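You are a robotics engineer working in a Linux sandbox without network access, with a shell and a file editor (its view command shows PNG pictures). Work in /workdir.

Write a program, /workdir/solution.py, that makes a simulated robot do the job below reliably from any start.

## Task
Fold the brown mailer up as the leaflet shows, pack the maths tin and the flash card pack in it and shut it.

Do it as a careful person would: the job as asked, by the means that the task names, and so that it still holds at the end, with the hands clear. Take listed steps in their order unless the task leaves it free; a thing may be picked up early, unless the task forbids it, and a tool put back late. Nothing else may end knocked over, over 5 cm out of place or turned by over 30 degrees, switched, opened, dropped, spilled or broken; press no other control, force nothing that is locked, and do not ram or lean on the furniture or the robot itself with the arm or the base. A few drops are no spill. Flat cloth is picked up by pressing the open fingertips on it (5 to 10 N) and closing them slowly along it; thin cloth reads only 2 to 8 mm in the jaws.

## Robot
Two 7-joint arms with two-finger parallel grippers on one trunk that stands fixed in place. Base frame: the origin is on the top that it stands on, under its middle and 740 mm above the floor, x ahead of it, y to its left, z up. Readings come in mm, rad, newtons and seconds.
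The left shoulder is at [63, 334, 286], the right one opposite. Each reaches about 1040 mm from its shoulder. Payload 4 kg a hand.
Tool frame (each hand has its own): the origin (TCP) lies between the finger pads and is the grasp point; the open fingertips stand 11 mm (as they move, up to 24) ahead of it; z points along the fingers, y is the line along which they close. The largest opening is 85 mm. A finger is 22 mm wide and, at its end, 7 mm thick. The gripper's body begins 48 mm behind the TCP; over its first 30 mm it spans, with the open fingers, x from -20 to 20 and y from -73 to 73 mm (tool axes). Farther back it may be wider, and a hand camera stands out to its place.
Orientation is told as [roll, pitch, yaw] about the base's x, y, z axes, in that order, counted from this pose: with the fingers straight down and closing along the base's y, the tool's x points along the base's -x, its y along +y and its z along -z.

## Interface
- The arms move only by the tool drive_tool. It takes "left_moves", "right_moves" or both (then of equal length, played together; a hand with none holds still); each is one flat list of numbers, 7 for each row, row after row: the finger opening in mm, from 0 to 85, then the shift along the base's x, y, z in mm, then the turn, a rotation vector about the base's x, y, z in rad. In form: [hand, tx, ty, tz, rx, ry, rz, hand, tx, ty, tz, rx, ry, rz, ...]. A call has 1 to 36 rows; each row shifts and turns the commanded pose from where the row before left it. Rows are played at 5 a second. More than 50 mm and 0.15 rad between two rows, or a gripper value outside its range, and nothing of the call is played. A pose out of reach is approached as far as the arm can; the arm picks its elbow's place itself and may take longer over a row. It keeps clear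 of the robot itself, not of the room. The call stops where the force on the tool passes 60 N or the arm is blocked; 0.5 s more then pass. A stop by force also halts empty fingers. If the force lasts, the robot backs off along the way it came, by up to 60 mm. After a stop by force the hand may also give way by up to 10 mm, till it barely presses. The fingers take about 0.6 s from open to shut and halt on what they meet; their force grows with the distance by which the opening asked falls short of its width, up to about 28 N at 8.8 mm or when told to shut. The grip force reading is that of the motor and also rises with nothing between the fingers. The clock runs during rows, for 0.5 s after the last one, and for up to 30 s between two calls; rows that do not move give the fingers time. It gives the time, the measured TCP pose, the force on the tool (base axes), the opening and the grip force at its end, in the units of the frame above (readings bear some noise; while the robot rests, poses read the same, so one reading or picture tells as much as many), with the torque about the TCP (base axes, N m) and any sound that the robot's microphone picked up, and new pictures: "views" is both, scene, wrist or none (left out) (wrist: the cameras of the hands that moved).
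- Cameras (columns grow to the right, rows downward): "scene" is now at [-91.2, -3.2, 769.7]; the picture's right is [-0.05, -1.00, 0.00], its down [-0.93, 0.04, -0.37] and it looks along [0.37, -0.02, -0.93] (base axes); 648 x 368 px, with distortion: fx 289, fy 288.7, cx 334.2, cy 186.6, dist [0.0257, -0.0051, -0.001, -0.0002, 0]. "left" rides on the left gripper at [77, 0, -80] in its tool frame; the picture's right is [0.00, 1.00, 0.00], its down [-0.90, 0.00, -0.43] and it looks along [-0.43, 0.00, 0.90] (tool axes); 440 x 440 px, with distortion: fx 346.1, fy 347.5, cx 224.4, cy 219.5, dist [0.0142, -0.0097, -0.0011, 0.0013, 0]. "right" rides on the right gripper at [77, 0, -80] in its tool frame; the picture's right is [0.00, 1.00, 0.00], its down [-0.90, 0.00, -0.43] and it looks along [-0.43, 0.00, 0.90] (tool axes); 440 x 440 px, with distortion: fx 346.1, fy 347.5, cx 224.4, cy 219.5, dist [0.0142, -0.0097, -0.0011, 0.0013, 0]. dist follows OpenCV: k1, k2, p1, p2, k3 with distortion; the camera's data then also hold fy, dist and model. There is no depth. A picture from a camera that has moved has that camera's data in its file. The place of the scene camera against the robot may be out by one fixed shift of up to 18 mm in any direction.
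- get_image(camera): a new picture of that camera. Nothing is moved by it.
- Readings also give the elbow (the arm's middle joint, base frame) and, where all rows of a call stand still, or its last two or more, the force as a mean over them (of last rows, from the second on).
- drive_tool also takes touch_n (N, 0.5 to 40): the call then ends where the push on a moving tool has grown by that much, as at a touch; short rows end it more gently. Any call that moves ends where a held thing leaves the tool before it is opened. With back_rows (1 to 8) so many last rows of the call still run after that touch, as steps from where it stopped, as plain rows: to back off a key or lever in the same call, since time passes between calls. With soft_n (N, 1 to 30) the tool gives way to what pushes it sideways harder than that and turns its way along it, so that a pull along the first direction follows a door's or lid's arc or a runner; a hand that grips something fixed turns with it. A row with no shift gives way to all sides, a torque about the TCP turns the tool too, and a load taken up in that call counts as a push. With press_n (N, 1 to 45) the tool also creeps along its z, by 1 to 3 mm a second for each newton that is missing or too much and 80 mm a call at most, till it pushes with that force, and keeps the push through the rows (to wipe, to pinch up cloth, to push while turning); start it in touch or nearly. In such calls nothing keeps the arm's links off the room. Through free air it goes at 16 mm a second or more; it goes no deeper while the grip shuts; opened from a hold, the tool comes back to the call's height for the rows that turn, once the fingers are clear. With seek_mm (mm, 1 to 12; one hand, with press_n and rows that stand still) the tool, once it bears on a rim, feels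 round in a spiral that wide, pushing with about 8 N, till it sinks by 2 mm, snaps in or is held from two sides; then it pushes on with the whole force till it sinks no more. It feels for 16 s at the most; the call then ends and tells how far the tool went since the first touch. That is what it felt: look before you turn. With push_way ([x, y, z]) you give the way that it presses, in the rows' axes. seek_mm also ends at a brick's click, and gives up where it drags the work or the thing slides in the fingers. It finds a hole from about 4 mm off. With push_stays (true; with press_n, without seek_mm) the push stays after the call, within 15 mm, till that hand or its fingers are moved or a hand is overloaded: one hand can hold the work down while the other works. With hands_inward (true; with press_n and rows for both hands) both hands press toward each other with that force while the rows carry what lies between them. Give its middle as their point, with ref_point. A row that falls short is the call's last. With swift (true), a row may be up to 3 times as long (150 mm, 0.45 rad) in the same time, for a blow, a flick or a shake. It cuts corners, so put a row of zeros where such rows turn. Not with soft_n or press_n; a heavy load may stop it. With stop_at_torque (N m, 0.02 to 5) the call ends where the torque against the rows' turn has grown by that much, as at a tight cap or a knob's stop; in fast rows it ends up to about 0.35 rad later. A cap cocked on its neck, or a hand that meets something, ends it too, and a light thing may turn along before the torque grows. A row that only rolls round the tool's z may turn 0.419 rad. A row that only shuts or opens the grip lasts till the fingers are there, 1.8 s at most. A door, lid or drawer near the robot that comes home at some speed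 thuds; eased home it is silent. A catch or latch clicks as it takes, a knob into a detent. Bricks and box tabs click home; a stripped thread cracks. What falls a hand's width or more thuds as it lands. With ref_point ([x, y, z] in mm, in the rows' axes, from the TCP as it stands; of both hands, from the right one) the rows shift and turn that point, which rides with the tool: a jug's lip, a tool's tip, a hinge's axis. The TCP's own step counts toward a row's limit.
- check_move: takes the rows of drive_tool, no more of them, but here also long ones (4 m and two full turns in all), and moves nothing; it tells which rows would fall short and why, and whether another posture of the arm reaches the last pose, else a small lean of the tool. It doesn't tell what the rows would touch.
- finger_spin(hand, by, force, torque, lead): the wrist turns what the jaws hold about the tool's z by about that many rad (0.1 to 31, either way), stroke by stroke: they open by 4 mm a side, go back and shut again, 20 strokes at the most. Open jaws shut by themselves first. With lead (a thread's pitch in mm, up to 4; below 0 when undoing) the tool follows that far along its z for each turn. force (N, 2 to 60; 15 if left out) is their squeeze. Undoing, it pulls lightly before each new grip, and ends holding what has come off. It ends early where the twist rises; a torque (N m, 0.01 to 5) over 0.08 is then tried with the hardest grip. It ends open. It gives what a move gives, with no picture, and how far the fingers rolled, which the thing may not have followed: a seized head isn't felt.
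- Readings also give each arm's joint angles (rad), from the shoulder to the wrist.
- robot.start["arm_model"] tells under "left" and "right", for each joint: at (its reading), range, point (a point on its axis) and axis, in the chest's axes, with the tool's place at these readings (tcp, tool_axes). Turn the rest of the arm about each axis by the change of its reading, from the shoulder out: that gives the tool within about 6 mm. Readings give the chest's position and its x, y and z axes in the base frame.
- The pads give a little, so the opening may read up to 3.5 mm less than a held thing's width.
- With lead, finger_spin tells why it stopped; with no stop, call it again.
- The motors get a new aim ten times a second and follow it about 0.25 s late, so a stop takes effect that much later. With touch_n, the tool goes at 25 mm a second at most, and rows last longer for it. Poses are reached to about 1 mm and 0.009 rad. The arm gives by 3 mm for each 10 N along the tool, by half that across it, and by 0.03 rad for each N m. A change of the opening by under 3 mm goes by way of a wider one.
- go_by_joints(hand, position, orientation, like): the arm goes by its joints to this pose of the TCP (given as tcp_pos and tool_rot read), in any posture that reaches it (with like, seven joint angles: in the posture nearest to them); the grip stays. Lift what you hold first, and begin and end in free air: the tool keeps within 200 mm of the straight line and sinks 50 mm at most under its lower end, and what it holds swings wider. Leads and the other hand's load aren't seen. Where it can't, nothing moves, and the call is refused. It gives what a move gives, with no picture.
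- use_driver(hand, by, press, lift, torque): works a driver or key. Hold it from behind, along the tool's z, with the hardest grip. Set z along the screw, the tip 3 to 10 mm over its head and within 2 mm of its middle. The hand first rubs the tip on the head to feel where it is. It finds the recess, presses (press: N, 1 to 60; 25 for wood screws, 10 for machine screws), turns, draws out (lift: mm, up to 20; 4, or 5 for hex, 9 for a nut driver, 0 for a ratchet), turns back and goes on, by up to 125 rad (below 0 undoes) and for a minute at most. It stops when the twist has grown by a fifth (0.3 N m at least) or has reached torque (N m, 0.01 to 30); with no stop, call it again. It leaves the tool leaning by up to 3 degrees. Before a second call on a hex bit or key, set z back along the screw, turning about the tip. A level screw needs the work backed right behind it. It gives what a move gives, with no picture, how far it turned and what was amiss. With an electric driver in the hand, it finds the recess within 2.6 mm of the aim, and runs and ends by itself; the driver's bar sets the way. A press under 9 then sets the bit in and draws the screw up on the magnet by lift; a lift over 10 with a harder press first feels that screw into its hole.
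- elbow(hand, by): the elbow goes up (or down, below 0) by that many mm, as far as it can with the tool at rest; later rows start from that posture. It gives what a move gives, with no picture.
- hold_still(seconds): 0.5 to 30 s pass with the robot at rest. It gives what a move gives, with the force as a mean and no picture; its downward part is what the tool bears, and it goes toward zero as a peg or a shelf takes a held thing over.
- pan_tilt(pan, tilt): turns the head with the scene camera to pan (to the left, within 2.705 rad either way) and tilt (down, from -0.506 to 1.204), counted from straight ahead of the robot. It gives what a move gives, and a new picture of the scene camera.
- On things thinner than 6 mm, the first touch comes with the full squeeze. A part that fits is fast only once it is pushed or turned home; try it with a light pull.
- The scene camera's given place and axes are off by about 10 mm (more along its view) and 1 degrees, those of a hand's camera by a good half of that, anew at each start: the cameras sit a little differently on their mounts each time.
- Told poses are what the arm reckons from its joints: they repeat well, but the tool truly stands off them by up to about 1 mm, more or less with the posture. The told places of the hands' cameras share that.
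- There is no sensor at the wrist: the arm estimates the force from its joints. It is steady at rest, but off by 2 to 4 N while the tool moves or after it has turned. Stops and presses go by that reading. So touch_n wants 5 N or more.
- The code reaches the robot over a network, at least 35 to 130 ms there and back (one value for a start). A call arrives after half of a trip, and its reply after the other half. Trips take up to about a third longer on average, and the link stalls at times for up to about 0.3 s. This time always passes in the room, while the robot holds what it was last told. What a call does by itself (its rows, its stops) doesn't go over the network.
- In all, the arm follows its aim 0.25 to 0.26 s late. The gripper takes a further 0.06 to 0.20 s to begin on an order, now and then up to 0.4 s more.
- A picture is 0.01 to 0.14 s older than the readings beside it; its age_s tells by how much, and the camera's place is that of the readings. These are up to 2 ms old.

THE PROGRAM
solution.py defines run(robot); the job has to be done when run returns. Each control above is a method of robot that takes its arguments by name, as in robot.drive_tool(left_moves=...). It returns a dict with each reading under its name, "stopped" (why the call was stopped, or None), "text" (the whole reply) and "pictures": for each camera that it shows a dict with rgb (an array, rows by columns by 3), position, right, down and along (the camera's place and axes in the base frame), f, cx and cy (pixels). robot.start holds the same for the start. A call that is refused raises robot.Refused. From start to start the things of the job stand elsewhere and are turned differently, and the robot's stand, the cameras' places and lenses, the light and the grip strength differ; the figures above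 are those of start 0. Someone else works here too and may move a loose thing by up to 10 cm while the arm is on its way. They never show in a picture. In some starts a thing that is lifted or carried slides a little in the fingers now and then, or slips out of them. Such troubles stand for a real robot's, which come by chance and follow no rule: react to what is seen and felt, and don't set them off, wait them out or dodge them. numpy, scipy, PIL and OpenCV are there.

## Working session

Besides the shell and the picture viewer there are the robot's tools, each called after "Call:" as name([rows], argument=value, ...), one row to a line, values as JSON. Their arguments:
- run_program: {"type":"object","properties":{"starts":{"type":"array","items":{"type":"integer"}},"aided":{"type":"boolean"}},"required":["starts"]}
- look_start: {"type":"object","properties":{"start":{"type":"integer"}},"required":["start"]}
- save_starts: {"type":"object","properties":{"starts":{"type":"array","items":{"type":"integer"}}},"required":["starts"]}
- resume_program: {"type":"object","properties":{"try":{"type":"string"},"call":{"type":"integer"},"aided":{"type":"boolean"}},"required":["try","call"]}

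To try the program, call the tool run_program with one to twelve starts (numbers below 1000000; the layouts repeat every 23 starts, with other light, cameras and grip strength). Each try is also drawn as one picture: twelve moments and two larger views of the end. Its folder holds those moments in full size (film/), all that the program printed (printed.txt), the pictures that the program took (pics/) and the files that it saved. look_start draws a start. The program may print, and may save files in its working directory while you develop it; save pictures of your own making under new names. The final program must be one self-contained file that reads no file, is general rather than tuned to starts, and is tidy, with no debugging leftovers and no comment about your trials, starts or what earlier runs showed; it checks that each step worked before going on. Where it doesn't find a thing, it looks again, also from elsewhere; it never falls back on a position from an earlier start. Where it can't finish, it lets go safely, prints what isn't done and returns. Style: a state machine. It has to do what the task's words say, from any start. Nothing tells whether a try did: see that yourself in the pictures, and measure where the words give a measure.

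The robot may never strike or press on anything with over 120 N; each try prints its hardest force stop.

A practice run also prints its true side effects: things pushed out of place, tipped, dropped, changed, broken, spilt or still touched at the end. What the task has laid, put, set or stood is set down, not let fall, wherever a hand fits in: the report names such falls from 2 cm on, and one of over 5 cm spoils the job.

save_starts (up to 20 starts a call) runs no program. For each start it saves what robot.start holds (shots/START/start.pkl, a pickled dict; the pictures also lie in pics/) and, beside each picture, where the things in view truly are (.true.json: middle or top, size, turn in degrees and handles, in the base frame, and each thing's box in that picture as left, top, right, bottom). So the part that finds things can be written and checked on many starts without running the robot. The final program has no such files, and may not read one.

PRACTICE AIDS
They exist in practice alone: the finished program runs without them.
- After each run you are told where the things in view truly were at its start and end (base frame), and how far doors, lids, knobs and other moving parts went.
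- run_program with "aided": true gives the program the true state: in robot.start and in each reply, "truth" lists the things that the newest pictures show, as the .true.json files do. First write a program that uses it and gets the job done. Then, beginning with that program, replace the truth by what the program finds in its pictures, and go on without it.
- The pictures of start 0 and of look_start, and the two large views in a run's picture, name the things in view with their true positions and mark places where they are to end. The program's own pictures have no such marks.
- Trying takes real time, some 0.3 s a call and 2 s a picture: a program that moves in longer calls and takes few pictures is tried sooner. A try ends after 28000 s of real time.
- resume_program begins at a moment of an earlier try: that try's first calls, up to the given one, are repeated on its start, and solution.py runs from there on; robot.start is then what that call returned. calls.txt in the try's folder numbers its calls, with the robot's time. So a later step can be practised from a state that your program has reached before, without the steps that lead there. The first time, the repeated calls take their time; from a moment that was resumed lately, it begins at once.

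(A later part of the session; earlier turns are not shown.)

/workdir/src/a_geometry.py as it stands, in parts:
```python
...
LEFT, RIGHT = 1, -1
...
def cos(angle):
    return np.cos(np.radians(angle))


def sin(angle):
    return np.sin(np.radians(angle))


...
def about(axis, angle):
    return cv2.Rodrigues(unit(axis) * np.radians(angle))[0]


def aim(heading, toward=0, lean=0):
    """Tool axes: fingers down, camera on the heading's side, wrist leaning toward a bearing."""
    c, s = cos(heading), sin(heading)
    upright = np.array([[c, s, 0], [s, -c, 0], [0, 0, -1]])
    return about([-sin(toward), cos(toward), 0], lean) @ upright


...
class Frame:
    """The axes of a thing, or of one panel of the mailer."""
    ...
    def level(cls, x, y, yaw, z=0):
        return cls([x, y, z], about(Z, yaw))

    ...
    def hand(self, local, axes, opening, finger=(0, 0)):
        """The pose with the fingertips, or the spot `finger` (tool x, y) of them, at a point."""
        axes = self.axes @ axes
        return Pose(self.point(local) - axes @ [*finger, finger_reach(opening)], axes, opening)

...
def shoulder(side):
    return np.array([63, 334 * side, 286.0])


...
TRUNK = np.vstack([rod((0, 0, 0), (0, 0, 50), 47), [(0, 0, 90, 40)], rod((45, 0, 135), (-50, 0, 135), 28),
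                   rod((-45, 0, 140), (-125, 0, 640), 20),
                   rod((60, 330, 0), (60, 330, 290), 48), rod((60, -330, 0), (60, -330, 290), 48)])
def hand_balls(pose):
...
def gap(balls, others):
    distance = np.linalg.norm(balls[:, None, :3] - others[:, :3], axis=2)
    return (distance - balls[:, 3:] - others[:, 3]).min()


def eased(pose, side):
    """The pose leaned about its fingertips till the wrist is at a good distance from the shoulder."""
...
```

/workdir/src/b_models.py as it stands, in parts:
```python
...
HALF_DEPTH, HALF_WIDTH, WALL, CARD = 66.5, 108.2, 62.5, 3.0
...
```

```bash
cd /workdir; sed -n 79,135p src/f_job.py; sed -n 190,412p src/f_job.py
```

```text
class Job:
    """The steps of the job, and what is known of the things."""

    def __init__(self, robot):
        self.rig, self.mailer, self.table = Rig(robot), Mailer(), None
        self.tin = Item("maths tin", (150, 54, 17), tin_colour, packing_lean=8)
        self.cards = Item("flash card pack", (90, 56, 18), pack_colour, packing_lean=16)
        self.items = (self.tin, self.cards)
        self.folds = {name: 0 for name in Mailer.PANELS if name != "base"}
        self.holder = None  # the hand that has the front wall
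        self.carried = None
        self.doubts = []  # what to check if the present step breaks off

    # ---- looking

    def views(self, *sides):
        return [self.rig.view(name) for name in ("scene", *(HAND[side] for side in sides))]

    def look(self, *sides, check=()):
        """Find the mailer, its folds near the angles in `folds`.

        Each entry of `check` is a fold that may stand at any angle, or a list of shapes to choose from.
        """
        mailer, views = self.mailer, self.views(*sides)

        def settle(start, shape=()):
            folds = {**self.folds, **dict(shape)}
            mailer.put(start)
            mailer.state.update(folds)
            play = {"x": 8, "y": 8, "yaw": 3, **{name: 5 if angle else 1.5 for name, angle in folds.items()}}
            return fit(mailer, views, play, spans=(24, 12, 6, 4, 3)), dict(mailer.state)

        def surprise(state):
            return max(abs(state[name] - self.folds[name]) for name in shapes[0])

        def score(state):
            mailer.state.update(state)
            return sum(view.agreement(mailer) for view in views) - 2 * surprise(state)

        expected = mailer.frame
        share, found = settle(expected)
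        if share < 0.6:
            mailer.put(expected)
            mailer.state.update(self.folds)
            search(mailer, views[:1], 160, range(-60, 61, 4))
            share, found = settle(mailer.frame)
        for doubt in check:
            frame = mailer.frame
            shapes = doubt if isinstance(doubt, list) else [{doubt: angle} for angle in range(0, 121, 10)]
            if surprise(max([found, *({**found, **shape} for shape in shapes)], key=score)) > 12:
                likely = sorted(shapes, key=lambda shape: score({**found, **shape}))[-4:]
                share, found = max((settle(frame, shape) for shape in likely), key=lambda result: score(result[1]))
                self.folds.update({name: found[name] for name in shapes[0]})
            mailer.state.update(found)
        require(share > 0.45, "the mailer is not to be seen in the shape that it should have")
        return mailer.frame

        """How far the item's middle lies outside the walls."""
        return (np.abs(self.mailer.frame.local(item.frame.origin)[:2]) - (HALF_DEPTH, HALF_WIDTH)).max()

    # ---- moving the hands and the mailer

    def stand_ready(self, *sides):
        rig = self.rig
        for side in sorted(sides, key=lambda s: s * rig.told[s].place[1]):
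            pose = ready_pose(side)
            if rig.told[side].place[2] < 200:
                rig.go(side, pose)
            rig.swing(side, pose)
            if rig.told[side].opening < 85:
                rig.grip(side, 85)

    def let_go(self):
        """Open both hands and draw them back out of the work."""
        rig = self.rig
        if self.holder:
            self.holder, self.folds["front"] = None, 84 if any(map(self.rolled, HAND)) else 48
        if self.folds["lid"] < 65:
            self.folds["tuck"] = min(self.folds["tuck"], 52)
        for side in HAND:
            pose = rig.told[side].grip(min(max(rig.width(side), 0) + 25, 85))
            back = eased(pose.moved(-90 * pose.axes[:, 2]), side)
            for way in ([pose] * 3, [back], [eased(back.raised(max(280 - back.place[2], 0)), side)]):
                try:
                    rig.go(side, *way, step=20)
                except (Setback, rig.robot.Refused):
                    continue

    def take_stock(self):
        """After a setback, see how the mailer stands."""
        if self.table:
            self.stand_ready(LEFT, RIGHT)
            self.look(LEFT, RIGHT, check=[*self.doubts, "back", "front", *self.doubts])
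        if self.carried:
            self.find(self.carried)
            self.carried = None

    def station(self, name):
        x, y, yaw = STATIONS[name]
        return Frame.level(x if name == "back" else np.clip(self.table.edge - 70, x - 25, x), y, yaw)

    def slide(self, side, name):
        """Slide the mailer to a station with the hand that holds it."""
        box, goal = self.mailer.frame, self.station(name)
        way = [box.take_along(self.rig.told[side], box.toward(goal, share)) for share in (0.25, 0.5, 0.75, 1)]
        self.rig.go(side, *way, step=25, turn=6)
        self.mailer.put(goal)
        require(self.rig.width(side) > 1.2, "the mailer has slipped out of the fingers")

    def hold_front(self, side, name):
        """Have the mailer at a station, its front wall upright between one hand's fingers."""
        rig = self.rig
        if self.holder == side:
            self.slide(side, name)
            return self.look(-side)
        other = self.holder
        if other:
            self.slide(other, "handover")
        angle = 90 if other else self.folds["front"]
        rig.go(side, front_pinch(self.mailer.frame, side, angle, 46, 110))
        box = self.look()
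        rig.go(side, front_pinch(box, side, angle, 46, 90), front_pinch(box, side, angle, 46),
               front_pinch(box, side, angle, 0), step=20, rest=3)
        require(1.2 < rig.width(side) < 7, "the front wall is not between the fingers")
        self.holder = side
        if other:
            rig.grip(other, 40)
            rig.go(other, rig.told[other].raised(90))
            self.stand_ready(other)
        leaning = max(angle, 62)  # upright, the wrist could come too near the shoulder on the way
        rig.go(side, front_pinch(box, side, leaning, 0))
        self.slide(side, name)
        box = self.mailer.frame
        rig.go(side, front_pinch(box, side, (leaning + 90) / 2, 0), front_pinch(box, side, 90, 0),
               front_pinch(box, side, 90, 0, 30), step=20)
        self.folds["front"] = 90
        return self.look(-side)

    # ---- the steps

    def survey(self):
        """Find the things, and learn from the flat blank how the cameras really sit."""
        rig, mailer = self.rig, self.mailer
        for side in sorted(HAND, key=lambda s: s * rig.told[s].place[1]):
            rig.swing(side, rest_pose(side))
        rig.take(rig.robot.pan_tilt(pan=0, tilt=1.2))
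        views = self.views()
        mailer.put(Frame.level(220, 0, 0))
        search(mailer, views, 400, range(-180, 180, 4))
        require(fit(mailer, views, {"x": 10, "y": 10, "yaw": 4}) > 0.2, "the mailer is not to be found")
        for side in HAND:
            for heading in (70 * side, 0, -70 * side):
                above = mailer.frame.point([10, 0, 320]) + 70 * about(Z, heading) @ X
                rig.swing(side, Pose(above, aim(heading), 85))
                views.append(rig.view(HAND[side]))
            rig.go(side, Pose([290, 520 * side, 300], aim(30 * side), 85))
            views.append(rig.view(HAND[side]))
            rig.swing(side, rest_pose(side))
        share = fit(mailer, views, {"x": 25, "y": 25, "yaw": 4}, rig.cameras.values(), spans=(40, 20, 10, 5, 3, 3))
        require(share > 0.72, "the pictures of the blank do not agree")
        for item in self.items:
            item.put(Frame.level(220, 0, 0))
            if not self.spot(item, views, 700):
                self.find(item)
        self.table = Table(views, [mailer, *self.items])

    def clear_room(self):
        """Set the items aside where the blank and the fingers would sweep them along."""
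        blank, swept = Mailer(), []
        stops = [self.mailer.frame, self.station("back"), self.station(("ears", LEFT))]
        for a, b in zip(stops, stops[1:]):
            for share in np.linspace(0, 1, 20):
                blank.put(a.toward(b, share))
                swept += blank.slabs()
        for side in HAND:
            swept.append(self.station(("ears", side)).point([(-20, 0, 0), (20, 0, 0), (0, 295 * side, 0)]))
        for item, other in 2 * [self.items] + 2 * [self.items[::-1]]:
            if (self.table.footprint(item.slabs(), 0) & self.table.footprint(swept, 10)).any():
                # Failing a way out of the sweep, it goes to a spot from which the other hand can take it on.
                taken = self.table.footprint(other.slabs(), 40)
                self.shift(item, lambda: itertools.chain.from_iterable(
                    self.way_aside(item, self.table.footprint(area, 20) | taken, TRUNK)
                    for area in (swept, self.mailer.slabs())))

    def raise_front(self):
        """One hand holds the base down; the other scoops the front wall up with its fingertips."""
        rig = self.rig
        self.stand_ready(LEFT, RIGHT)
        box = self.look(LEFT, RIGHT, check=["front"])
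        if self.folds["front"] > 37:
            return
        side = LEFT if box.origin[1] > -10 else RIGHT

        def press(spot, z):
            return eased(box.hand([*spot, z], aim(-90 * side, -90 * side, 14), 0), -side)

        def scoop(finger, out, z, yaw, roll, lean):
            axes = about(Z, -side * yaw) @ about(Y, lean) @ about(X, -side * roll) @ aim(0)
            place = [HALF_DEPTH + out, side * (12 - 33.5 * finger), z]
            return eased(box.hand(place, axes, 60, (-11, 33.5 * side * finger)), side)

        def arc(angle, radius=51):
            return scoop(-1, radius * cos(angle), radius * sin(angle), 0, 0, 35)

        scooping = np.vstack([TRUNK, hand_balls(scoop(1, 56, 0, 4, 4, -1)), hand_balls(arc(102))])
        spot = max(((u, v * side) for u in (-5, 5, 15) for v in (-30, 10, 50, -60, -85)),
                   key=lambda spot: min(8, *(gap(hand_balls(press(spot, z)), others)
                                             for z, others in ((0, scooping), (50, TRUNK), (100, TRUNK)))))
        rig.go(-side, press(spot, 100), press(spot, 12))
        before, box = box, self.look()
        require(np.linalg.norm(box.origin - before.origin) < 15, "the mailer has been moved")
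        rig.go(-side, press(spot, -3), step=4, rest=2)
        rig.go(-side, press(spot, -3 - 0.3 * np.clip(28 - rig.force(-side)[2], 0, 15)))
        rig.go(side, scoop(1, 72, 80, 4, -0.7, -1))
        box = self.look(side)
        # The first finger wedges the edge up, so that the second gets under it.
        rig.go(side, *(scoop(1, 72, z, 4, -0.7, -1) for z in (30, 6)))
        over_edge = scoop(1, 72, 0, 4, -0.7, -1).place[0] > self.table.edge
        gliding = 0.8 + rig.told[side].place[2] - rig.measured(side).place[2] if over_edge else -1
        rig.go(side, *(scoop(1, out, z, 4, -0.7, -1) for out, z in ((70, gliding), (62, gliding), (61, -1), (56, -1))),
               step=3, rest=1)
        rig.go(side, scoop(1, 55.5, 6, 4, 5, -1), scoop(1, 54, 12, 4, 10, -1), scoop(1, 54, 12, 0, 10, -1),
               *(scoop(-1, 54 - lean / 8, 0.3 + 22 * sin(lean), -4, 10 - lean / 3.5, lean) for lean in range(0, 36, 7)),
               step=4, turn=4.2)
        rig.go(side, arc(30), step=4)
        rig.go(side, *map(arc, (45, 60, 75, 90, 102, 80, 60, 45, 35)), arc(30, 90), arc(50, 150), step=12)
        rig.go(-side, press(spot, 110))
        self.stand_ready(LEFT, RIGHT)
        self.folds["front"] = 46
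        self.look(LEFT, RIGHT, check=["front"])
        require(self.folds["front"] > 37, "the front wall has not come up")

    def raise_back(self):
        """The right hand gets under the lid and creases the back wall well past upright."""
        rig = self.rig
        self.stand_ready(RIGHT)
        box = self.hold_front(LEFT, "back")
        held, flat = rig.told[LEFT], self.folds["back"] < 20

        def under(angle, radius, v, lean):
            place = [-HALF_DEPTH - radius * cos(angle) - 8 * sin(angle), v, radius * sin(angle) + 3 - 5 * cos(angle)]
            return eased(box.hand(place, aim(50, -130, lean), 0), RIGHT)

        def outside(distance, ahead, height):
            return under(0, 170, -75, 61).moved(distance * about(Z, box.yaw - 130) @ X + [ahead, 0, height])

        rig.move({LEFT: [tipped(box, held, RIGHT, 11 * flat)],
                  RIGHT: [outside(60, 60, 90), outside(55, 0, 24)]}, turn=7)
        rig.go(RIGHT, outside(0, 0, 24), step=15)
        if flat:
            def press(z):
                return box.hand([20, 40, z], aim(-90, 0, 12), 0)

            free = with_front(box, held, -40).grip(50)
            rig.go(LEFT, held, with_front(box, held, -20), free.grip(0), free, free, free.moved(-60 * free.axes[:, 2]),
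                   step=20, turn=6)
            self.holder, self.folds["front"] = None, 48
            rig.go(LEFT, press(90), press(20))
            rig.go(LEFT, press(-3), step=5)
            rig.go(RIGHT, under(30, 170, -75, 68), under(60, 170, -70, 66), under(90, 160, -55, 60), step=20)
            rig.go(RIGHT, under(60, 170, -70, 66), under(25, 170, -75, 68), step=25)
            rig.go(LEFT, press(90))
            self.folds["back"] = 33
            self.look(check=["back"])
            require(self.folds["back"] >= 20, "the back wall has stayed flat")
            box = self.hold_front(LEFT, "back")
            held = rig.told[LEFT]
        rig.go(RIGHT, under(60, 150, -70, 66), under(80, 110, -45, 60), under(95, 52, 0, 56), step=20)
        # The left hand leans the front wall out of the lid's way and back.
        for stroke, rest in ((((115, 50, 30), (140, 36, 48)), 20),
                             (((120, 48, 35), (100, 56, 15), (80, 62, 0), (62, 66, 0)), 0)):
            rig.move({LEFT: [with_front(box, held, -away) for _, _, away in stroke],
                      RIGHT: [under(angle, 52, 0, lean) for angle, lean, _ in stroke]}, step=10, turn=6, rest=rest)
        self.folds["back"] = 68
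        rig.go(RIGHT, box.hand([-150, -200, 60], aim(50, -130, 65), 0),
               box.hand([-100, -280, 160], aim(0, -105, 30), 0))
        self.stand_ready(RIGHT)
        self.look(RIGHT, check=["back"])
        require(self.mailer.state["back"] > 55, "the back wall has sprung back")
```

```bash
cd /workdir; cat src/d_rig.py src/e_planning.py; cat src/a_geometry.py
```

```text
# ---------------------------------------------------------------- moving

class Setback(Exception):
    """A step did not go as it should."""


def require(condition, problem):
    if not condition:
        raise Setback(problem)


class Rig:
    """The two arms and the cameras."""

    def __init__(self, robot):
        self.robot, self.reading = robot, robot.start
        self.told = {side: self.measured(side) for side in HAND}
        self.cameras = {name: Camera() for name in ("scene", *HAND.values())}
        self.clicks = 0

    def width(self, side):
        return self.reading[HAND[side] + "_width"]

    def force(self, side):
        return np.array(self.reading[HAND[side] + "_contact_force"])

    def measured(self, side):
        axes = Rotation.from_euler("xyz", self.reading[HAND[side] + "_tool_rot"]).as_matrix() @ aim(180)
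        return Pose(self.reading[HAND[side] + "_tcp_pos"], axes, np.clip(self.width(side), 0, 85))

    def arm_balls(self, side):
        pose, elbow = self.measured(side), self.reading[HAND[side] + "_elbow"]
        return np.vstack([hand_balls(pose), rod(shoulder(side), elbow, 50), rod(elbow, pose.wrist, 45)])

    def listen(self, reply):
        self.clicks += (reply.get("heard") or "").count("click")
        return reply

    def take(self, reply):
        self.reading = self.listen(reply)

    def catch_up(self, sides=HAND):
        for side in sides:
            self.told[side] = self.measured(side).grip(self.told[side].opening)

    def view(self, camera):
        picture = self.listen(self.robot.get_image(camera=camera))["pictures"][camera]
        return View(picture, self.cameras[camera], np.vstack([TRUNK, *map(self.arm_balls, HAND)]))

    def rows(self, ways, step, turn):
        """Cut the hands' ways into rows, so that they pass their n-th poses together."""
        rows = {side: [self.told[side]] for side in ways}
        for n in range(max(map(len, ways.values()))):
            legs = {side: (rows[side][-1], way[min(n, len(way) - 1)]) for side, way in ways.items()}
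            count = int(np.ceil(max(max(np.linalg.norm(b.place - a.place) / step, abs(b.opening - a.opening) / 30,
                                        np.degrees(np.linalg.norm(a.turn_to(b))) / turn, 1)
                                    for a, b in legs.values()) - 1e-6))
            for side, (a, b) in legs.items():
                rows[side] += [a.toward(b, (i + 1) / count) for i in range(count)]
        return {side: poses[1:] for side, poses in rows.items()}

    def as_moves(self, rows):
        return {HAND[side] + "_moves": [float(number) for a, b in zip([self.told[side], *poses], poses)
                                        for number in (b.opening, *(b.place - a.place), *a.turn_to(b))]
                for side, poses in rows.items()}

    def move(self, ways, step=40, turn=8, rest=0, laden=False):
        """Move hands through poses, `step` mm or `turn` degrees a row, then stay for `rest` rows."""
        ways = {side: way + way[-1:] * rest for side, way in ways.items()}
        while all(ways.values()):
            rows = self.rows(ways, step, turn)
            batch = {side: poses[:36] for side, poses in rows.items()}
            self.take(self.robot.drive_tool(**self.as_moves(batch)))
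            stopped = self.reading["stopped"] or ""
            row = re.search(r"row (\d+)", stopped)
            played = max(int(row.group(1)), 1) if row else 36
            self.told.update({side: poses[:played][-1] for side, poses in rows.items()})
            ways = {side: poses[played:] for side, poses in rows.items()}
            short = any(float(mm) >= 3 or float(rad) >= 0.15
                        for mm, rad in re.findall(r"short by ([\d.]+) mm and ([\d.]+) rad", self.reading["text"]))
            if stopped:
                ways = {side: ways.get(side) or [self.told[side]] for side in HAND}
            if stopped or short:
                self.catch_up(ways)
            if laden or "left the tool" not in stopped:  # card that springs out of open fingers is no mishap
                require(not stopped, stopped)
            require(not short, "a pose is out of reach")

    def go(self, side, *way, **pace):
        self.move({side: list(way)}, **pace)

    def grip(self, side, opening):
        self.go(side, self.told[side].grip(opening), rest=2)

    def can_go(self, side, way):
        try:
            return "every row is in reach" in self.robot.check_move(**self.as_moves({side: way}))["text"]
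        except self.robot.Refused:
            return False

    def swing(self, side, pose):
        """Go by the joints, through free air, to a pose with the elbow up and the wrist unwound."""
        posture, here = self.reading[HAND[side] + "_joint angles"], self.told[side]
        if abs(posture[2]) < 0.4 and np.allclose([here.place, *here.axes], [pose.place, *pose.axes], atol=0.01):
            return
        azimuth = bearing(pose.wrist - shoulder(side))
        like = [-side * np.radians(azimuth), 0.4, 0, 1.6, 0, 1.2, -side * np.radians(wrist_roll(pose, side))]
        self.take(self.robot.go_by_joints(
            hand=HAND[side], position=pose.place.tolist(), like=[float(angle) for angle in like],
            orientation=Rotation.from_matrix(pose.axes @ aim(180).T).as_euler("xyz").tolist()))
        self.told[side] = pose.grip(self.told[side].opening)
        if self.reading["stopped"]:
            self.catch_up([side])
            raise Setback(self.reading["stopped"])


# ---------------------------------------------------------------- finding room and ways for the items

class Table:
    """A map of the bare part of the work top, in cells of 5 mm."""
    CELLS = np.stack([*np.meshgrid(np.arange(0, 600, 5), np.arange(-700, 700, 5)), np.zeros((280, 120))], axis=-1)

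    def __init__(self, views, things):
        votes = known = 0
        for view in views:
            green = view.rgb[..., 1]
            grey = (np.abs(np.log(view.rgb / green[..., None])).max(axis=2) < 0.085) & (view.hidden == 0)
            bare = grey & (green > 0.55 * np.percentile(green * grey, 90))
            pixels = view.project(self.CELLS)
            votes += sample((2.0 * bare - 1) * (1 - view.hidden), pixels)
            known += sum(sample(view.silhouette(thing), pixels) for thing in things)
        bare = cv2.morphologyEx(np.uint8(votes > 0), cv2.MORPH_OPEN, np.ones((5, 5)))
        self.edge = np.percentile((bare * self.CELLS[..., 0])[60:-60].max(axis=1), 75)
        self.bare = (bare | cv2.dilate(np.uint8(known > 0), np.ones((9, 9)))) & (self.CELLS[..., 0] < self.edge)

    def footprint(self, slabs, margin):
        cells = fill_hulls(self.bare.shape, [(piece - self.CELLS[0, 0])[..., :2] / 5 for piece in slabs])
        return cv2.dilate(cells, cv2.getStructuringElement(cv2.MORPH_ELLIPSE, (margin // 5 * 2 + 1,) * 2))

    def spots(self, item, taken):
        """Free places for an item, the nearest first."""
        room = cv2.distanceTransform(np.uint8(self.bare > taken), cv2.DIST_L2, 5) * 5
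        spots = []
        for place in self.CELLS[::4, ::4][room[::4, ::4] > 38]:
            if place[0] < 180 or np.linalg.norm(place - item.frame.origin) < 30:
                continue
            for yaw in range(0, 360, 30):
                spot = Frame.level(*place[:2], yaw)
                spine = spot.point(np.outer([-1, 0, 1], X) * (item.size[0] / 2 - 20))
                if sample(room, (spine - self.CELLS[0, 0])[None, :, :2] / 5).min() > 38:
                    spots.append(spot)
        here = item.frame
        return sorted(spots, key=lambda spot: np.linalg.norm(spot.origin - here.origin)
                      + abs(spot.origin[1]) + abs(wrap(spot.yaw - here.yaw)) / 3)


class Hold:
    """A way to hold an item across its width, `offset` from its middle. A positive lean lowers the camera."""
    OPEN = 74

    def __init__(self, item, side, heading, lean, offset):
        self.item, self.side, self.heading, self.lean, self.offset = item, side, heading, lean, offset
        self.fits_box = -30 <= lean <= item.packing_lean and not offset

    @classmethod
    def all(cls, item):
        near, end = LEFT if item.state["y"] > 0 else RIGHT, item.size[0] / 2 - 16
        return [cls(item, side, heading, lean, offset)
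                for offset in (0, end / 2, -end / 2, end, -end) for side in (near, -near)
                for lean in (0, 8, -8, 16, -16, 23, -23, 30, -30, 38, -38, -46, -54) for heading in (0, 180)]

    def at(self, frame, opening=OPEN):
        return frame.hand([self.offset, 0, 4 + 11 * abs(sin(self.lean))], aim(self.heading, self.heading, self.lean),
                          self.item.size[1]).grip(opening)

    def held(self, pose):
        """Where a hand has the item, taken as level."""
        turned = Frame.level(0, 0, bearing(pose.axes[:, 1]) + 90 - self.heading)
        return Frame(pose.place - self.at(turned).place, turned.axes)

    def approach(self, frame):
        pose = self.at(frame)
        return [eased(pose.raised(height).moved(-back * pose.axes[:, 2]), self.side)
                for height, back in ((130, 80), (30, 80), (30, 0))]

    def allows(self, pose, obstacles):
        arm = pose.wrist - shoulder(self.side)
        if not WRIST_RANGE[0] <= np.linalg.norm(arm) <= WRIST_RANGE[1] or abs(wrist_roll(pose, self.side)) > 155:
            return False
        balls = hand_balls(pose)
        return (balls[:, 0] - balls[:, 3]).min() > -75 and gap(balls, obstacles) > 8

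    def carry(self, stops, obstacles):
        """The hand's poses that take the item through the frames `stops`, or None if it can't."""
        way, least = [], min(gap(self.item.balls(stops[0]), TRUNK), 0) - 1
        for a, b in zip(stops, stops[1:]):
            first, last = (bearing(pose.wrist - shoulder(self.side)) + wrist_roll(pose, self.side)
                           for pose in (self.at(a), self.at(b)))
            for share in np.linspace(0, 1, 7):
                frame = a.toward(b, share, last - first)
                level = self.at(frame, self.item.size[1] - 14)
                pose = eased(level, self.side)
                if (np.linalg.norm(level.turn_to(pose)) > 0.27 or gap(self.item.balls(frame), TRUNK) < least
                        or not self.allows(pose, obstacles)):
                    return None
                way.append(pose)
        return way


def lifted(frame, height):
    return Frame.level(*frame.origin[:2], frame.yaw, height)
"""Fold a die-cut mailer, pack a maths tin and a flash card pack in it, and shut it.

Lengths are in mm and angles in degrees. The mailer's own axes are u (towards its
front wall), v (to the left of that) and z (up). A side is +1 (left) or -1 (right).
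"""
import itertools
import re

import cv2
import numpy as np
from scipy.spatial.transform import Rotation

LEFT, RIGHT = 1, -1
HAND = {LEFT: "left", RIGHT: "right"}
X, Y, Z = np.eye(3)


# ---------------------------------------------------------------- geometry

def unit(vector):
    vector = np.asarray(vector, float)
    return vector / np.maximum(np.linalg.norm(vector, axis=-1, keepdims=True), 1e-9)


def cos(angle):
    return np.cos(np.radians(angle))


def sin(angle):
    return np.sin(np.radians(angle))


def wrap(angle, period=360):
    return (angle + period / 2) % period - period / 2


def bearing(vector):
    return np.degrees(np.arctan2(vector[1], vector[0]))


def about(axis, angle):
    return cv2.Rodrigues(unit(axis) * np.radians(angle))[0]


def aim(heading, toward=0, lean=0):
    """Tool axes: fingers down, camera on the heading's side, wrist leaning toward a bearing."""
    c, s = cos(heading), sin(heading)
    upright = np.array([[c, s, 0], [s, -c, 0], [0, 0, -1]])
    return about([-sin(toward), cos(toward), 0], lean) @ upright


def finger_reach(opening):
    """How far the fingertips stand ahead of the TCP."""
    return 23.8 + 57.15 * (np.sqrt(1 - (opening / 114.3 - 0.11) ** 2) - 0.994)


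class Pose:
    """A hand's TCP, tool axes and finger opening."""

    def __init__(self, place, axes, opening):
        self.place, self.axes, self.opening = np.array(place, float), axes, float(opening)

    @property
    def tip(self):
        return self.place + self.axes[:, 2] * finger_reach(self.opening)

    @property
    def wrist(self):
        return self.place - self.axes[:, 2] * 309.5

    def moved(self, shift):
        return Pose(self.place + shift, self.axes, self.opening)

    def raised(self, height):
        return self.moved(Z * height)

    def grip(self, opening):
        return Pose(self.place, self.axes, opening)

    def swung(self, point, axis, angle):
        turn = about(axis, angle)
        return Pose(point + turn @ (self.place - point), turn @ self.axes, self.opening)

    def turn_to(self, other):
        return Rotation.from_matrix(other.axes @ self.axes.T).as_rotvec()

    def toward(self, other, share):
        return Pose(self.place + (other.place - self.place) * share,
                    cv2.Rodrigues(self.turn_to(other) * share)[0] @ self.axes,
                    self.opening + (other.opening - self.opening) * share)


class Frame:
    """The axes of a thing, or of one panel of the mailer."""

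    def __init__(self, origin, axes):
        self.origin, self.axes = np.array(origin, float), axes

    @classmethod
    def level(cls, x, y, yaw, z=0):
        return cls([x, y, z], about(Z, yaw))

    @property
    def yaw(self):
        return bearing(self.axes[:, 0])

    def point(self, local):
        return self.origin + np.asarray(local, float) @ self.axes.T

    def local(self, point):
        return (np.asarray(point, float) - self.origin) @ self.axes

    def hand(self, local, axes, opening, finger=(0, 0)):
        """The pose with the fingertips, or the spot `finger` (tool x, y) of them, at a point."""
        axes = self.axes @ axes
        return Pose(self.point(local) - axes @ [*finger, finger_reach(opening)], axes, opening)

    def toward(self, other, share, turn=None):
        """The level frame part of the way to another."""
        x, y, z = self.origin + (other.origin - self.origin) * share
        return Frame.level(x, y, self.yaw + (wrap(other.yaw - self.yaw) if turn is None else turn) * share, z)

    def take_along(self, pose, other):
        """Where a pose ends up that rides with this frame to the other one."""
        return Pose(other.point(self.local(pose.place)), other.axes @ self.axes.T @ pose.axes, pose.opening)


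# ---------------------------------------------------------------- the robot's shape

WRIST_RANGE = (256, 700)


def shoulder(side):
    return np.array([63, 334 * side, 286.0])


def rod(start, end, radius):
    """A chain of balls, as rows of x, y, z, radius."""
    count = int(np.linalg.norm(np.subtract(end, start)) / (0.8 * radius)) + 2
    return np.linspace([*start, radius], [*end, radius], count)


TRUNK = np.vstack([rod((0, 0, 0), (0, 0, 50), 47), [(0, 0, 90, 40)], rod((45, 0, 135), (-50, 0, 135), 28),
                   rod((-45, 0, 140), (-125, 0, 640), 20),
                   rod((60, 330, 0), (60, 330, 290), 48), rod((60, -330, 0), (60, -330, 290), 48)])


def hand_balls(pose):
    half = pose.opening / 2
    balls = [(0, 0, z, 42) for z in range(-100, -350, -35)]
    balls += [(0, 0, -62, 21), (-35, 0, -100, 22), (72, 0, -85, 28), (52, 0, -172, 22)]
    for s in (-1, 1):
        balls += [(0, s * (half + 6), 0, 10), (0, s * (half + 6), -15, 11), (0, s * (22 + 0.7 * half), -35, 16),
                  (0, s * 52, -62, 21), (0, s * 25, -62, 21), (52, s * 28, -172, 22)]
    balls = np.array(balls, float)
    balls[:, :3] = balls[:, :3] @ pose.axes.T + pose.place
    return balls


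def gap(balls, others):
    distance = np.linalg.norm(balls[:, None, :3] - others[:, :3], axis=2)
    return (distance - balls[:, 3:] - others[:, 3]).min()


def eased(pose, side):
    """The pose leaned about its fingertips till the wrist is at a good distance from the shoulder."""
    for _ in range(45):
        arm = pose.wrist - shoulder(side)
        lack = np.clip(np.linalg.norm(arm), *WRIST_RANGE) - np.linalg.norm(arm)
        if not lack:
            break
        pose = pose.swung(pose.tip, np.cross(arm, pose.axes[:, 2]), np.sign(lack))
    return pose


def wrist_roll(pose, side):
    """How far the hand's camera is turned from pointing away from the shoulder."""
    return wrap(bearing(pose.axes[:, 0]) - bearing(pose.wrist - shoulder(side)))
```

```bash
cd /workdir; ls runs/095_start109 runs/095_start109/film runs/095_start109/pics | head -80; grep -n "^ *5[0-6]\b" runs/095_start109/calls.txt | cut -c1-600; cat src/z_dev.py
```

```text
runs/095_start109:
calls.txt
film
film.png
log.txt
look044.pkl
look046.pkl
look051.pkl
look067.pkl
look070.pkl
look072.pkl
look077.pkl
look089.pkl
look091.pkl
look097.pkl
look106.pkl
look108.pkl
look114.pkl
look121.pkl
look124.pkl
look134.pkl
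look137.pkl
look146.pkl
look156.pkl
look159.pkl
look168.pkl
look171.pkl
look180.pkl
look189.pkl
look192.pkl
look201.pkl
look208.pkl
look222.pkl
look231.pkl
look237.pkl
look244.pkl
look258.pkl
look265.pkl
look284.pkl
look305.pkl
look327.pkl
look330.pkl
look334.pkl
look345.pkl
look348.pkl
look352.pkl
look362.pkl
look364.pkl
look379.pkl
pics
printed.txt
solution.py
spot022f.pkl
spot022m.pkl
spot027m.pkl
spot029m.pkl
spot031m.pkl
spot033m.pkl
spot038m.pkl
spot271m.pkl
spot273m.pkl
spot275m.pkl
spot277m.pkl
spot282m.pkl
spot292f.pkl
spot294f.pkl
spot296f.pkl
spot298f.pkl
spot303f.pkl
spot310f.pkl
spot312f.pkl
spot314f.pkl
spot316f.pkl
spot321f.pkl
state0.pkl
state1.pkl
state10.pkl
state11.pkl
state12.pkl
state13.pkl
50:50 109.8 s get_image
51:51 110.0 s get_image
52:52 111.5 s drive_tool
53:53 114.1 s drive_tool
54:54 115.9 s drive_tool
55:55 117.3 s drive_tool
56:56 118.8 s drive_tool


# ---- practice harness
import pickle, sys, os, copy, time
np.set_printoptions(precision=1,suppress=True,linewidth=200)
def log(*a):
    with open('log.txt','a') as f: print(*a,file=f)
ii=lambda v:','.join(str(round(x)) for x in v)
TN={'front':'front wall','back':'back wall','lid':'lid','tuck':'tuck flap'}
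for s_,n_ in ((1,'right'),(-1,'left')):
    for k_,m_ in (('front ear',)*2,('back ear',)*2,('outer','outer wall'),('top','wall top'),('inner','inner wall'),('wing','lid wing')): TN[k_,s_]=n_+' '+m_
short=lambda k:k if isinstance(k,str) else ''.join(w[0] for w in k[0].split())+' LR'[k[1]]
class Spy:
    def __init__(s,robot): s.r=robot; s.start=robot.start; s.Refused=robot.Refused; s.n=0; s.truth={}; s.views=[]; s.last={}
    def __getattr__(s,name):
        def call(**k):
            s.n+=1; f=sys._getframe(1)
            while f and not isinstance(f.f_locals.get('self'),Job): f=f.f_back
            where=f'{f.f_code.co_name}:{f.f_lineno}' if f else ''
            try: r=getattr(s.r,name)(**k)
            except s.Refused as e: log(s.n,'!! refused',name,where,e); raise
            for t in r.get('truth') or []:
                if t['name'] in ('maths tin','flash card pack'):
                    c=[*t['centre'],t['yaw'],t['tilt']]; o=s.last.setdefault(t['name'],c)
                    if np.abs(np.subtract(c,o)).max()>1.5: log(s.n,'MOVED',where,t['name'][:5],ii(o),'>',ii(c)); s.last[t['name']]=c
            if name=='get_image': s.truth.update({t['name']:t for t in r.get('truth') or []})
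            elif name=='check_move': log(s.n,'.',where,r['text'][:200])
            else:
                hs=[h for h in ('left','right') if h+'_moves' in k or k.get('hand')==h]
                log(s.n,'.',r['clock'],name[:2],where,*[f"{h[0]} p {ii(r[h+'_tcp_pos'])} F {ii(r[h+'_contact_force'])} w {r[h+'_width']} q {ii(np.degrees(r[h+'_joint angles']))}" for h in hs],r.get('heard') or '')
                if r['stopped'] or 'out of reach' in r['text']: log(s.n,'!!',where,(r['stopped'] or [l for l in r['text'].split('\n') if 'out of reach' in l][0])[:200 if 'left the tool' not in r['text'] else 62])
            return r
        return call
def spy_on(job):
    spy=job.rig.robot; view,look,spot=job.rig.view,job.look,job.spot
    def view2(c):
        v=view(c); v.rec=(c,dict(v.picture,rgb=cv2.imencode('.png',v.picture['rgb'])[1]),np.vstack([TRUNK,*map(job.rig.arm_balls,HAND)])); spy.views.append(v); return v
    def look2(*a,**k):
        spy.views=[]; spy.truth={}; before=copy.deepcopy((job.mailer.state,job.folds)); t0=time.process_time()
        try: return look(*a,**k)
        finally:
            S=job.mailer.state; m=spy.truth.get('brown mailer'); T={k:spy.truth.get('brown mailer '+n,{}).get('now') for k,n in TN.items()}
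            pickle.dump(([v.rec for v in spy.views],{n:vars(c) for n,c in job.rig.cameras.items()},before,list(k.get('check',())),S,spy.truth),open(f'look{spy.n:03d}.pkl','wb'))
            log(spy.n,'LOOK',len(spy.views),'%.2f'%SHARE[0],ii([S['x'],S['y'],S['yaw']]),('err '+ii([S['x']-m['centre'][0],S['y']-m['centre'][1],wrap(S['yaw']-m['yaw']+90)])+(' tilt %d'%m['tilt'] if m['tilt'] else '')) if m else '',
                *[f"{short(k)}={S[k]:.0f}"+('' if T[k] is None else f'/{T[k]:.0f}') for k in TN if abs(S[k])>4 or abs(T[k] or 0)>4])
    def spot2(item,views,reach):
        before=dict(item.state); ok=spot(item,views,reach); S=item.state; t=spy.truth.get(item.name)
        pickle.dump(([v.rec for v in views],{n:vars(c) for n,c in job.rig.cameras.items()},before,(item.name,reach),S,spy.truth),open(f'spot{spy.n:03d}{item.name[0]}.pkl','wb'))
        log(spy.n,'SPOT',item.name[:5],ok,'%.2f'%SHARE[0],ii(S.values()),'err '+ii([*(item.frame.point([0,0,9])-t['centre']),wrap(S['yaw']-t['yaw'],180)])+' tilt %d'%t['tilt'] if t else ''); return ok
    move=job.rig.move
    def move2(ways,*a,**k):
        move(ways,*a,**k)
        for s in HAND:
            e=np.degrees(np.linalg.norm(job.rig.told[s].turn_to(job.rig.measured(s))))
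            if e>2.5: log(spy.n,'. rot off',HAND[s],round(e,1))
    job.rig.move=move2
    slid=job.slid
    def slid2(item,side):
        r=None
        try: r=slid(item,side); return r
        finally:
            v=spy.views[-1]; t=spy.truth.get(item.name); S=item.state
            pickle.dump(([v.rec],{n:vars(c) for n,c in job.rig.cameras.items()},dict(S),(item.name,0),S,spy.truth),open(f'spot{spy.n:03d}{item.name[0]}.pkl','wb'))
            log(spy.n,'SLID',item.name[:5],r,'%.2f'%(v.agreement(item)/(v.silhouette(item)>v.hidden).sum()),'true '+ii(item.frame.local(t['centre'])-[0,0,9])+' tilt %d'%t['tilt'] if t else '')
    job.rig.view,job.look,job.spot,job.slid=view2,look2,spot2,slid2
SHARE=[0]; fit0=fit
def fit(*a,**k): SHARE[0]=fit0(*a,**k); return SHARE[0]
def dump(job): return dict(m=job.mailer.state,i=[i.state for i in job.items],t=job.table and vars(job.table),c={n:vars(c) for n,c in job.rig.cameras.items()},told={s:vars(p) for s,p in job.rig.told.items()},clicks=job.rig.clicks,n=job.rig.robot.n,
    o={k:v for k,v in vars(job).items() if isinstance(v,(dict,int,float,type(None))) and k!='table'})
run0=run; Job0=Job; RESUME=None; STOP=None
def run(robot):
    spy=Spy(robot); init=Job.__init__; names=list(STATES); first=0
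    def init2(job,r):
        init(job,r); spy_on(job)
        if RESUME:
            d=pickle.loads(RESUME[1]); job.mailer.state.update(d['m']); vars(job).update(d['o']); job.rig.clicks=d['clicks']; spy.n=d['n']
            for i,s in zip(job.items,d['i']): i.state.update(s)
            job.table=Table.__new__(Table); vars(job.table).update(d['t'])
            for n,c in d['c'].items(): vars(job.rig.cameras[n]).update(c)
            job.rig.told={s:Pose(**p) for s,p in d['told'].items()}
    Job.__init__=init2
    for k,name in enumerate(names):
        def wrapped(job,k=k,name=name,step=STATES[name][0]):
            if (RESUME and k<RESUME[0]) or (STOP is not None and k>STOP): return
            log('==',k,name,'from call',spy.n,'t',job.rig.reading['clock'])
            if not os.path.exists(f'state{k}.pkl'): pickle.dump(dump(job),open(f'state{k}.pkl','wb'))
            step(job)
        STATES[name]=(wrapped,STATES[name][1])
    run0(spy)
```

```bash
cd /workdir; for d in runs/08[7-9]* runs/09*; do [ -f $d/log.txt ] && grep -H "!!" $d/log.txt | grep -v "left the tool" | cut -c1-220; done
```

```text
runs/092_start78/log.txt:201 !! raise_side:1143 right hand out of reach, approached as far as the arm can: row 3 (row 3: joint 4 at its end (1 is at the shoulder); short by 3.0 mm and 0.017 rad)
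runs/095_start109/log.txt:54 !! raise_front:1050 stopped in row 7 (right hand): the force on the tool passed its limit at 60 N (the readings are from after the stop); the commanded pose is now the measured one
```

```bash
cd /workdir/dev; cat > /tmp/t1.py <<'E'
import sys
src=''.join(open('/workdir/src/'+f).read() for f in ['a_geometry.py','b_models.py','c_vision.py','d_rig.py','e_planning.py','f_job.py'])
exec(src)
def case(x,y,yaw):
    box=Frame.level(x,y,yaw); side=LEFT if y>-10 else RIGHT
    def press(spot, z):
        return eased(box.hand([*spot, z], aim(-90 * side, -90 * side, 14), 0), -side)
    def scoop(finger, out, z, yaw, roll, lean):
        axes = about(Z, -side * yaw) @ about(Y, lean) @ about(X, -side * roll) @ aim(0)
        place = [HALF_DEPTH + out, side * (12 - 33.5 * finger), z]
        return eased(box.hand(place, axes, 60, (-11, 33.5 * side * finger)), side)
    def arc(angle, radius=51):
        return scoop(-1, radius * cos(angle), radius * sin(angle), 0, 0, 35)
    scooping = np.vstack([TRUNK, hand_balls(scoop(1, 56, 0, 4, 4, -1)), hand_balls(arc(102))])
    spot = max(((u, v * side) for u in (-5, 5, 15) for v in (-30, 10, 50, -60, -85)),
                   key=lambda spot: min(8, *(gap(hand_balls(press(spot, z)), others)
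                                             for z, others in ((0, scooping), (50, TRUNK), (100, TRUNK)))))
    way=[scoop(1,56,-1,4,-.7,-1),scoop(1, 55.5, 6, 4, 5, -1), scoop(1, 54, 12, 4, 10, -1), scoop(1, 54, 12, 0, 10, -1),
               *(scoop(-1, 54 - lean / 8, 0.3 + 22 * sin(lean), -4, 10 - lean / 3.5, lean) for lean in range(0, 36, 7))]
    print(spot,press(spot,-3).place)
    for w in way: print(np.round(w.place),round(gap(hand_balls(w),hand_balls(press(spot,-3)))),round(np.linalg.norm(w.wrist-shoulder(side))))
case(198,106,21)
E
python3 /tmp/t1.py; cat /workdir/runs/095_start109/printed.txt | head; sed -n 52,56p /workdir/runs/095_start109/calls.txt
```

```text
(-5, -30) [206.14618726  70.82631609  20.08924463]
[321. 165.  19.] 42 311
[320. 166.  22.] 44 286
[318. 167.  25.] 46 265
[315. 167.  25.] 46 261
[317. 169.  25.] 53 262
[319. 170.  25.] 62 296
[320. 169.  25.] 70 330
[322. 169.  24.] 75 364
[322. 169.  23.] 80 398
[322. 168.  22.] 83 430
Could not raise the front wall: stopped in row 7 (right hand): the force on the tool passed its limit at 60 N (the readings are from after the stop); the commanded pose is now the measured one
The mailer is folded, packed and shut.
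52 111.5 s drive_tool
53 114.1 s drive_tool
54 115.9 s drive_tool
55 117.3 s drive_tool
56 118.8 s drive_tool
```

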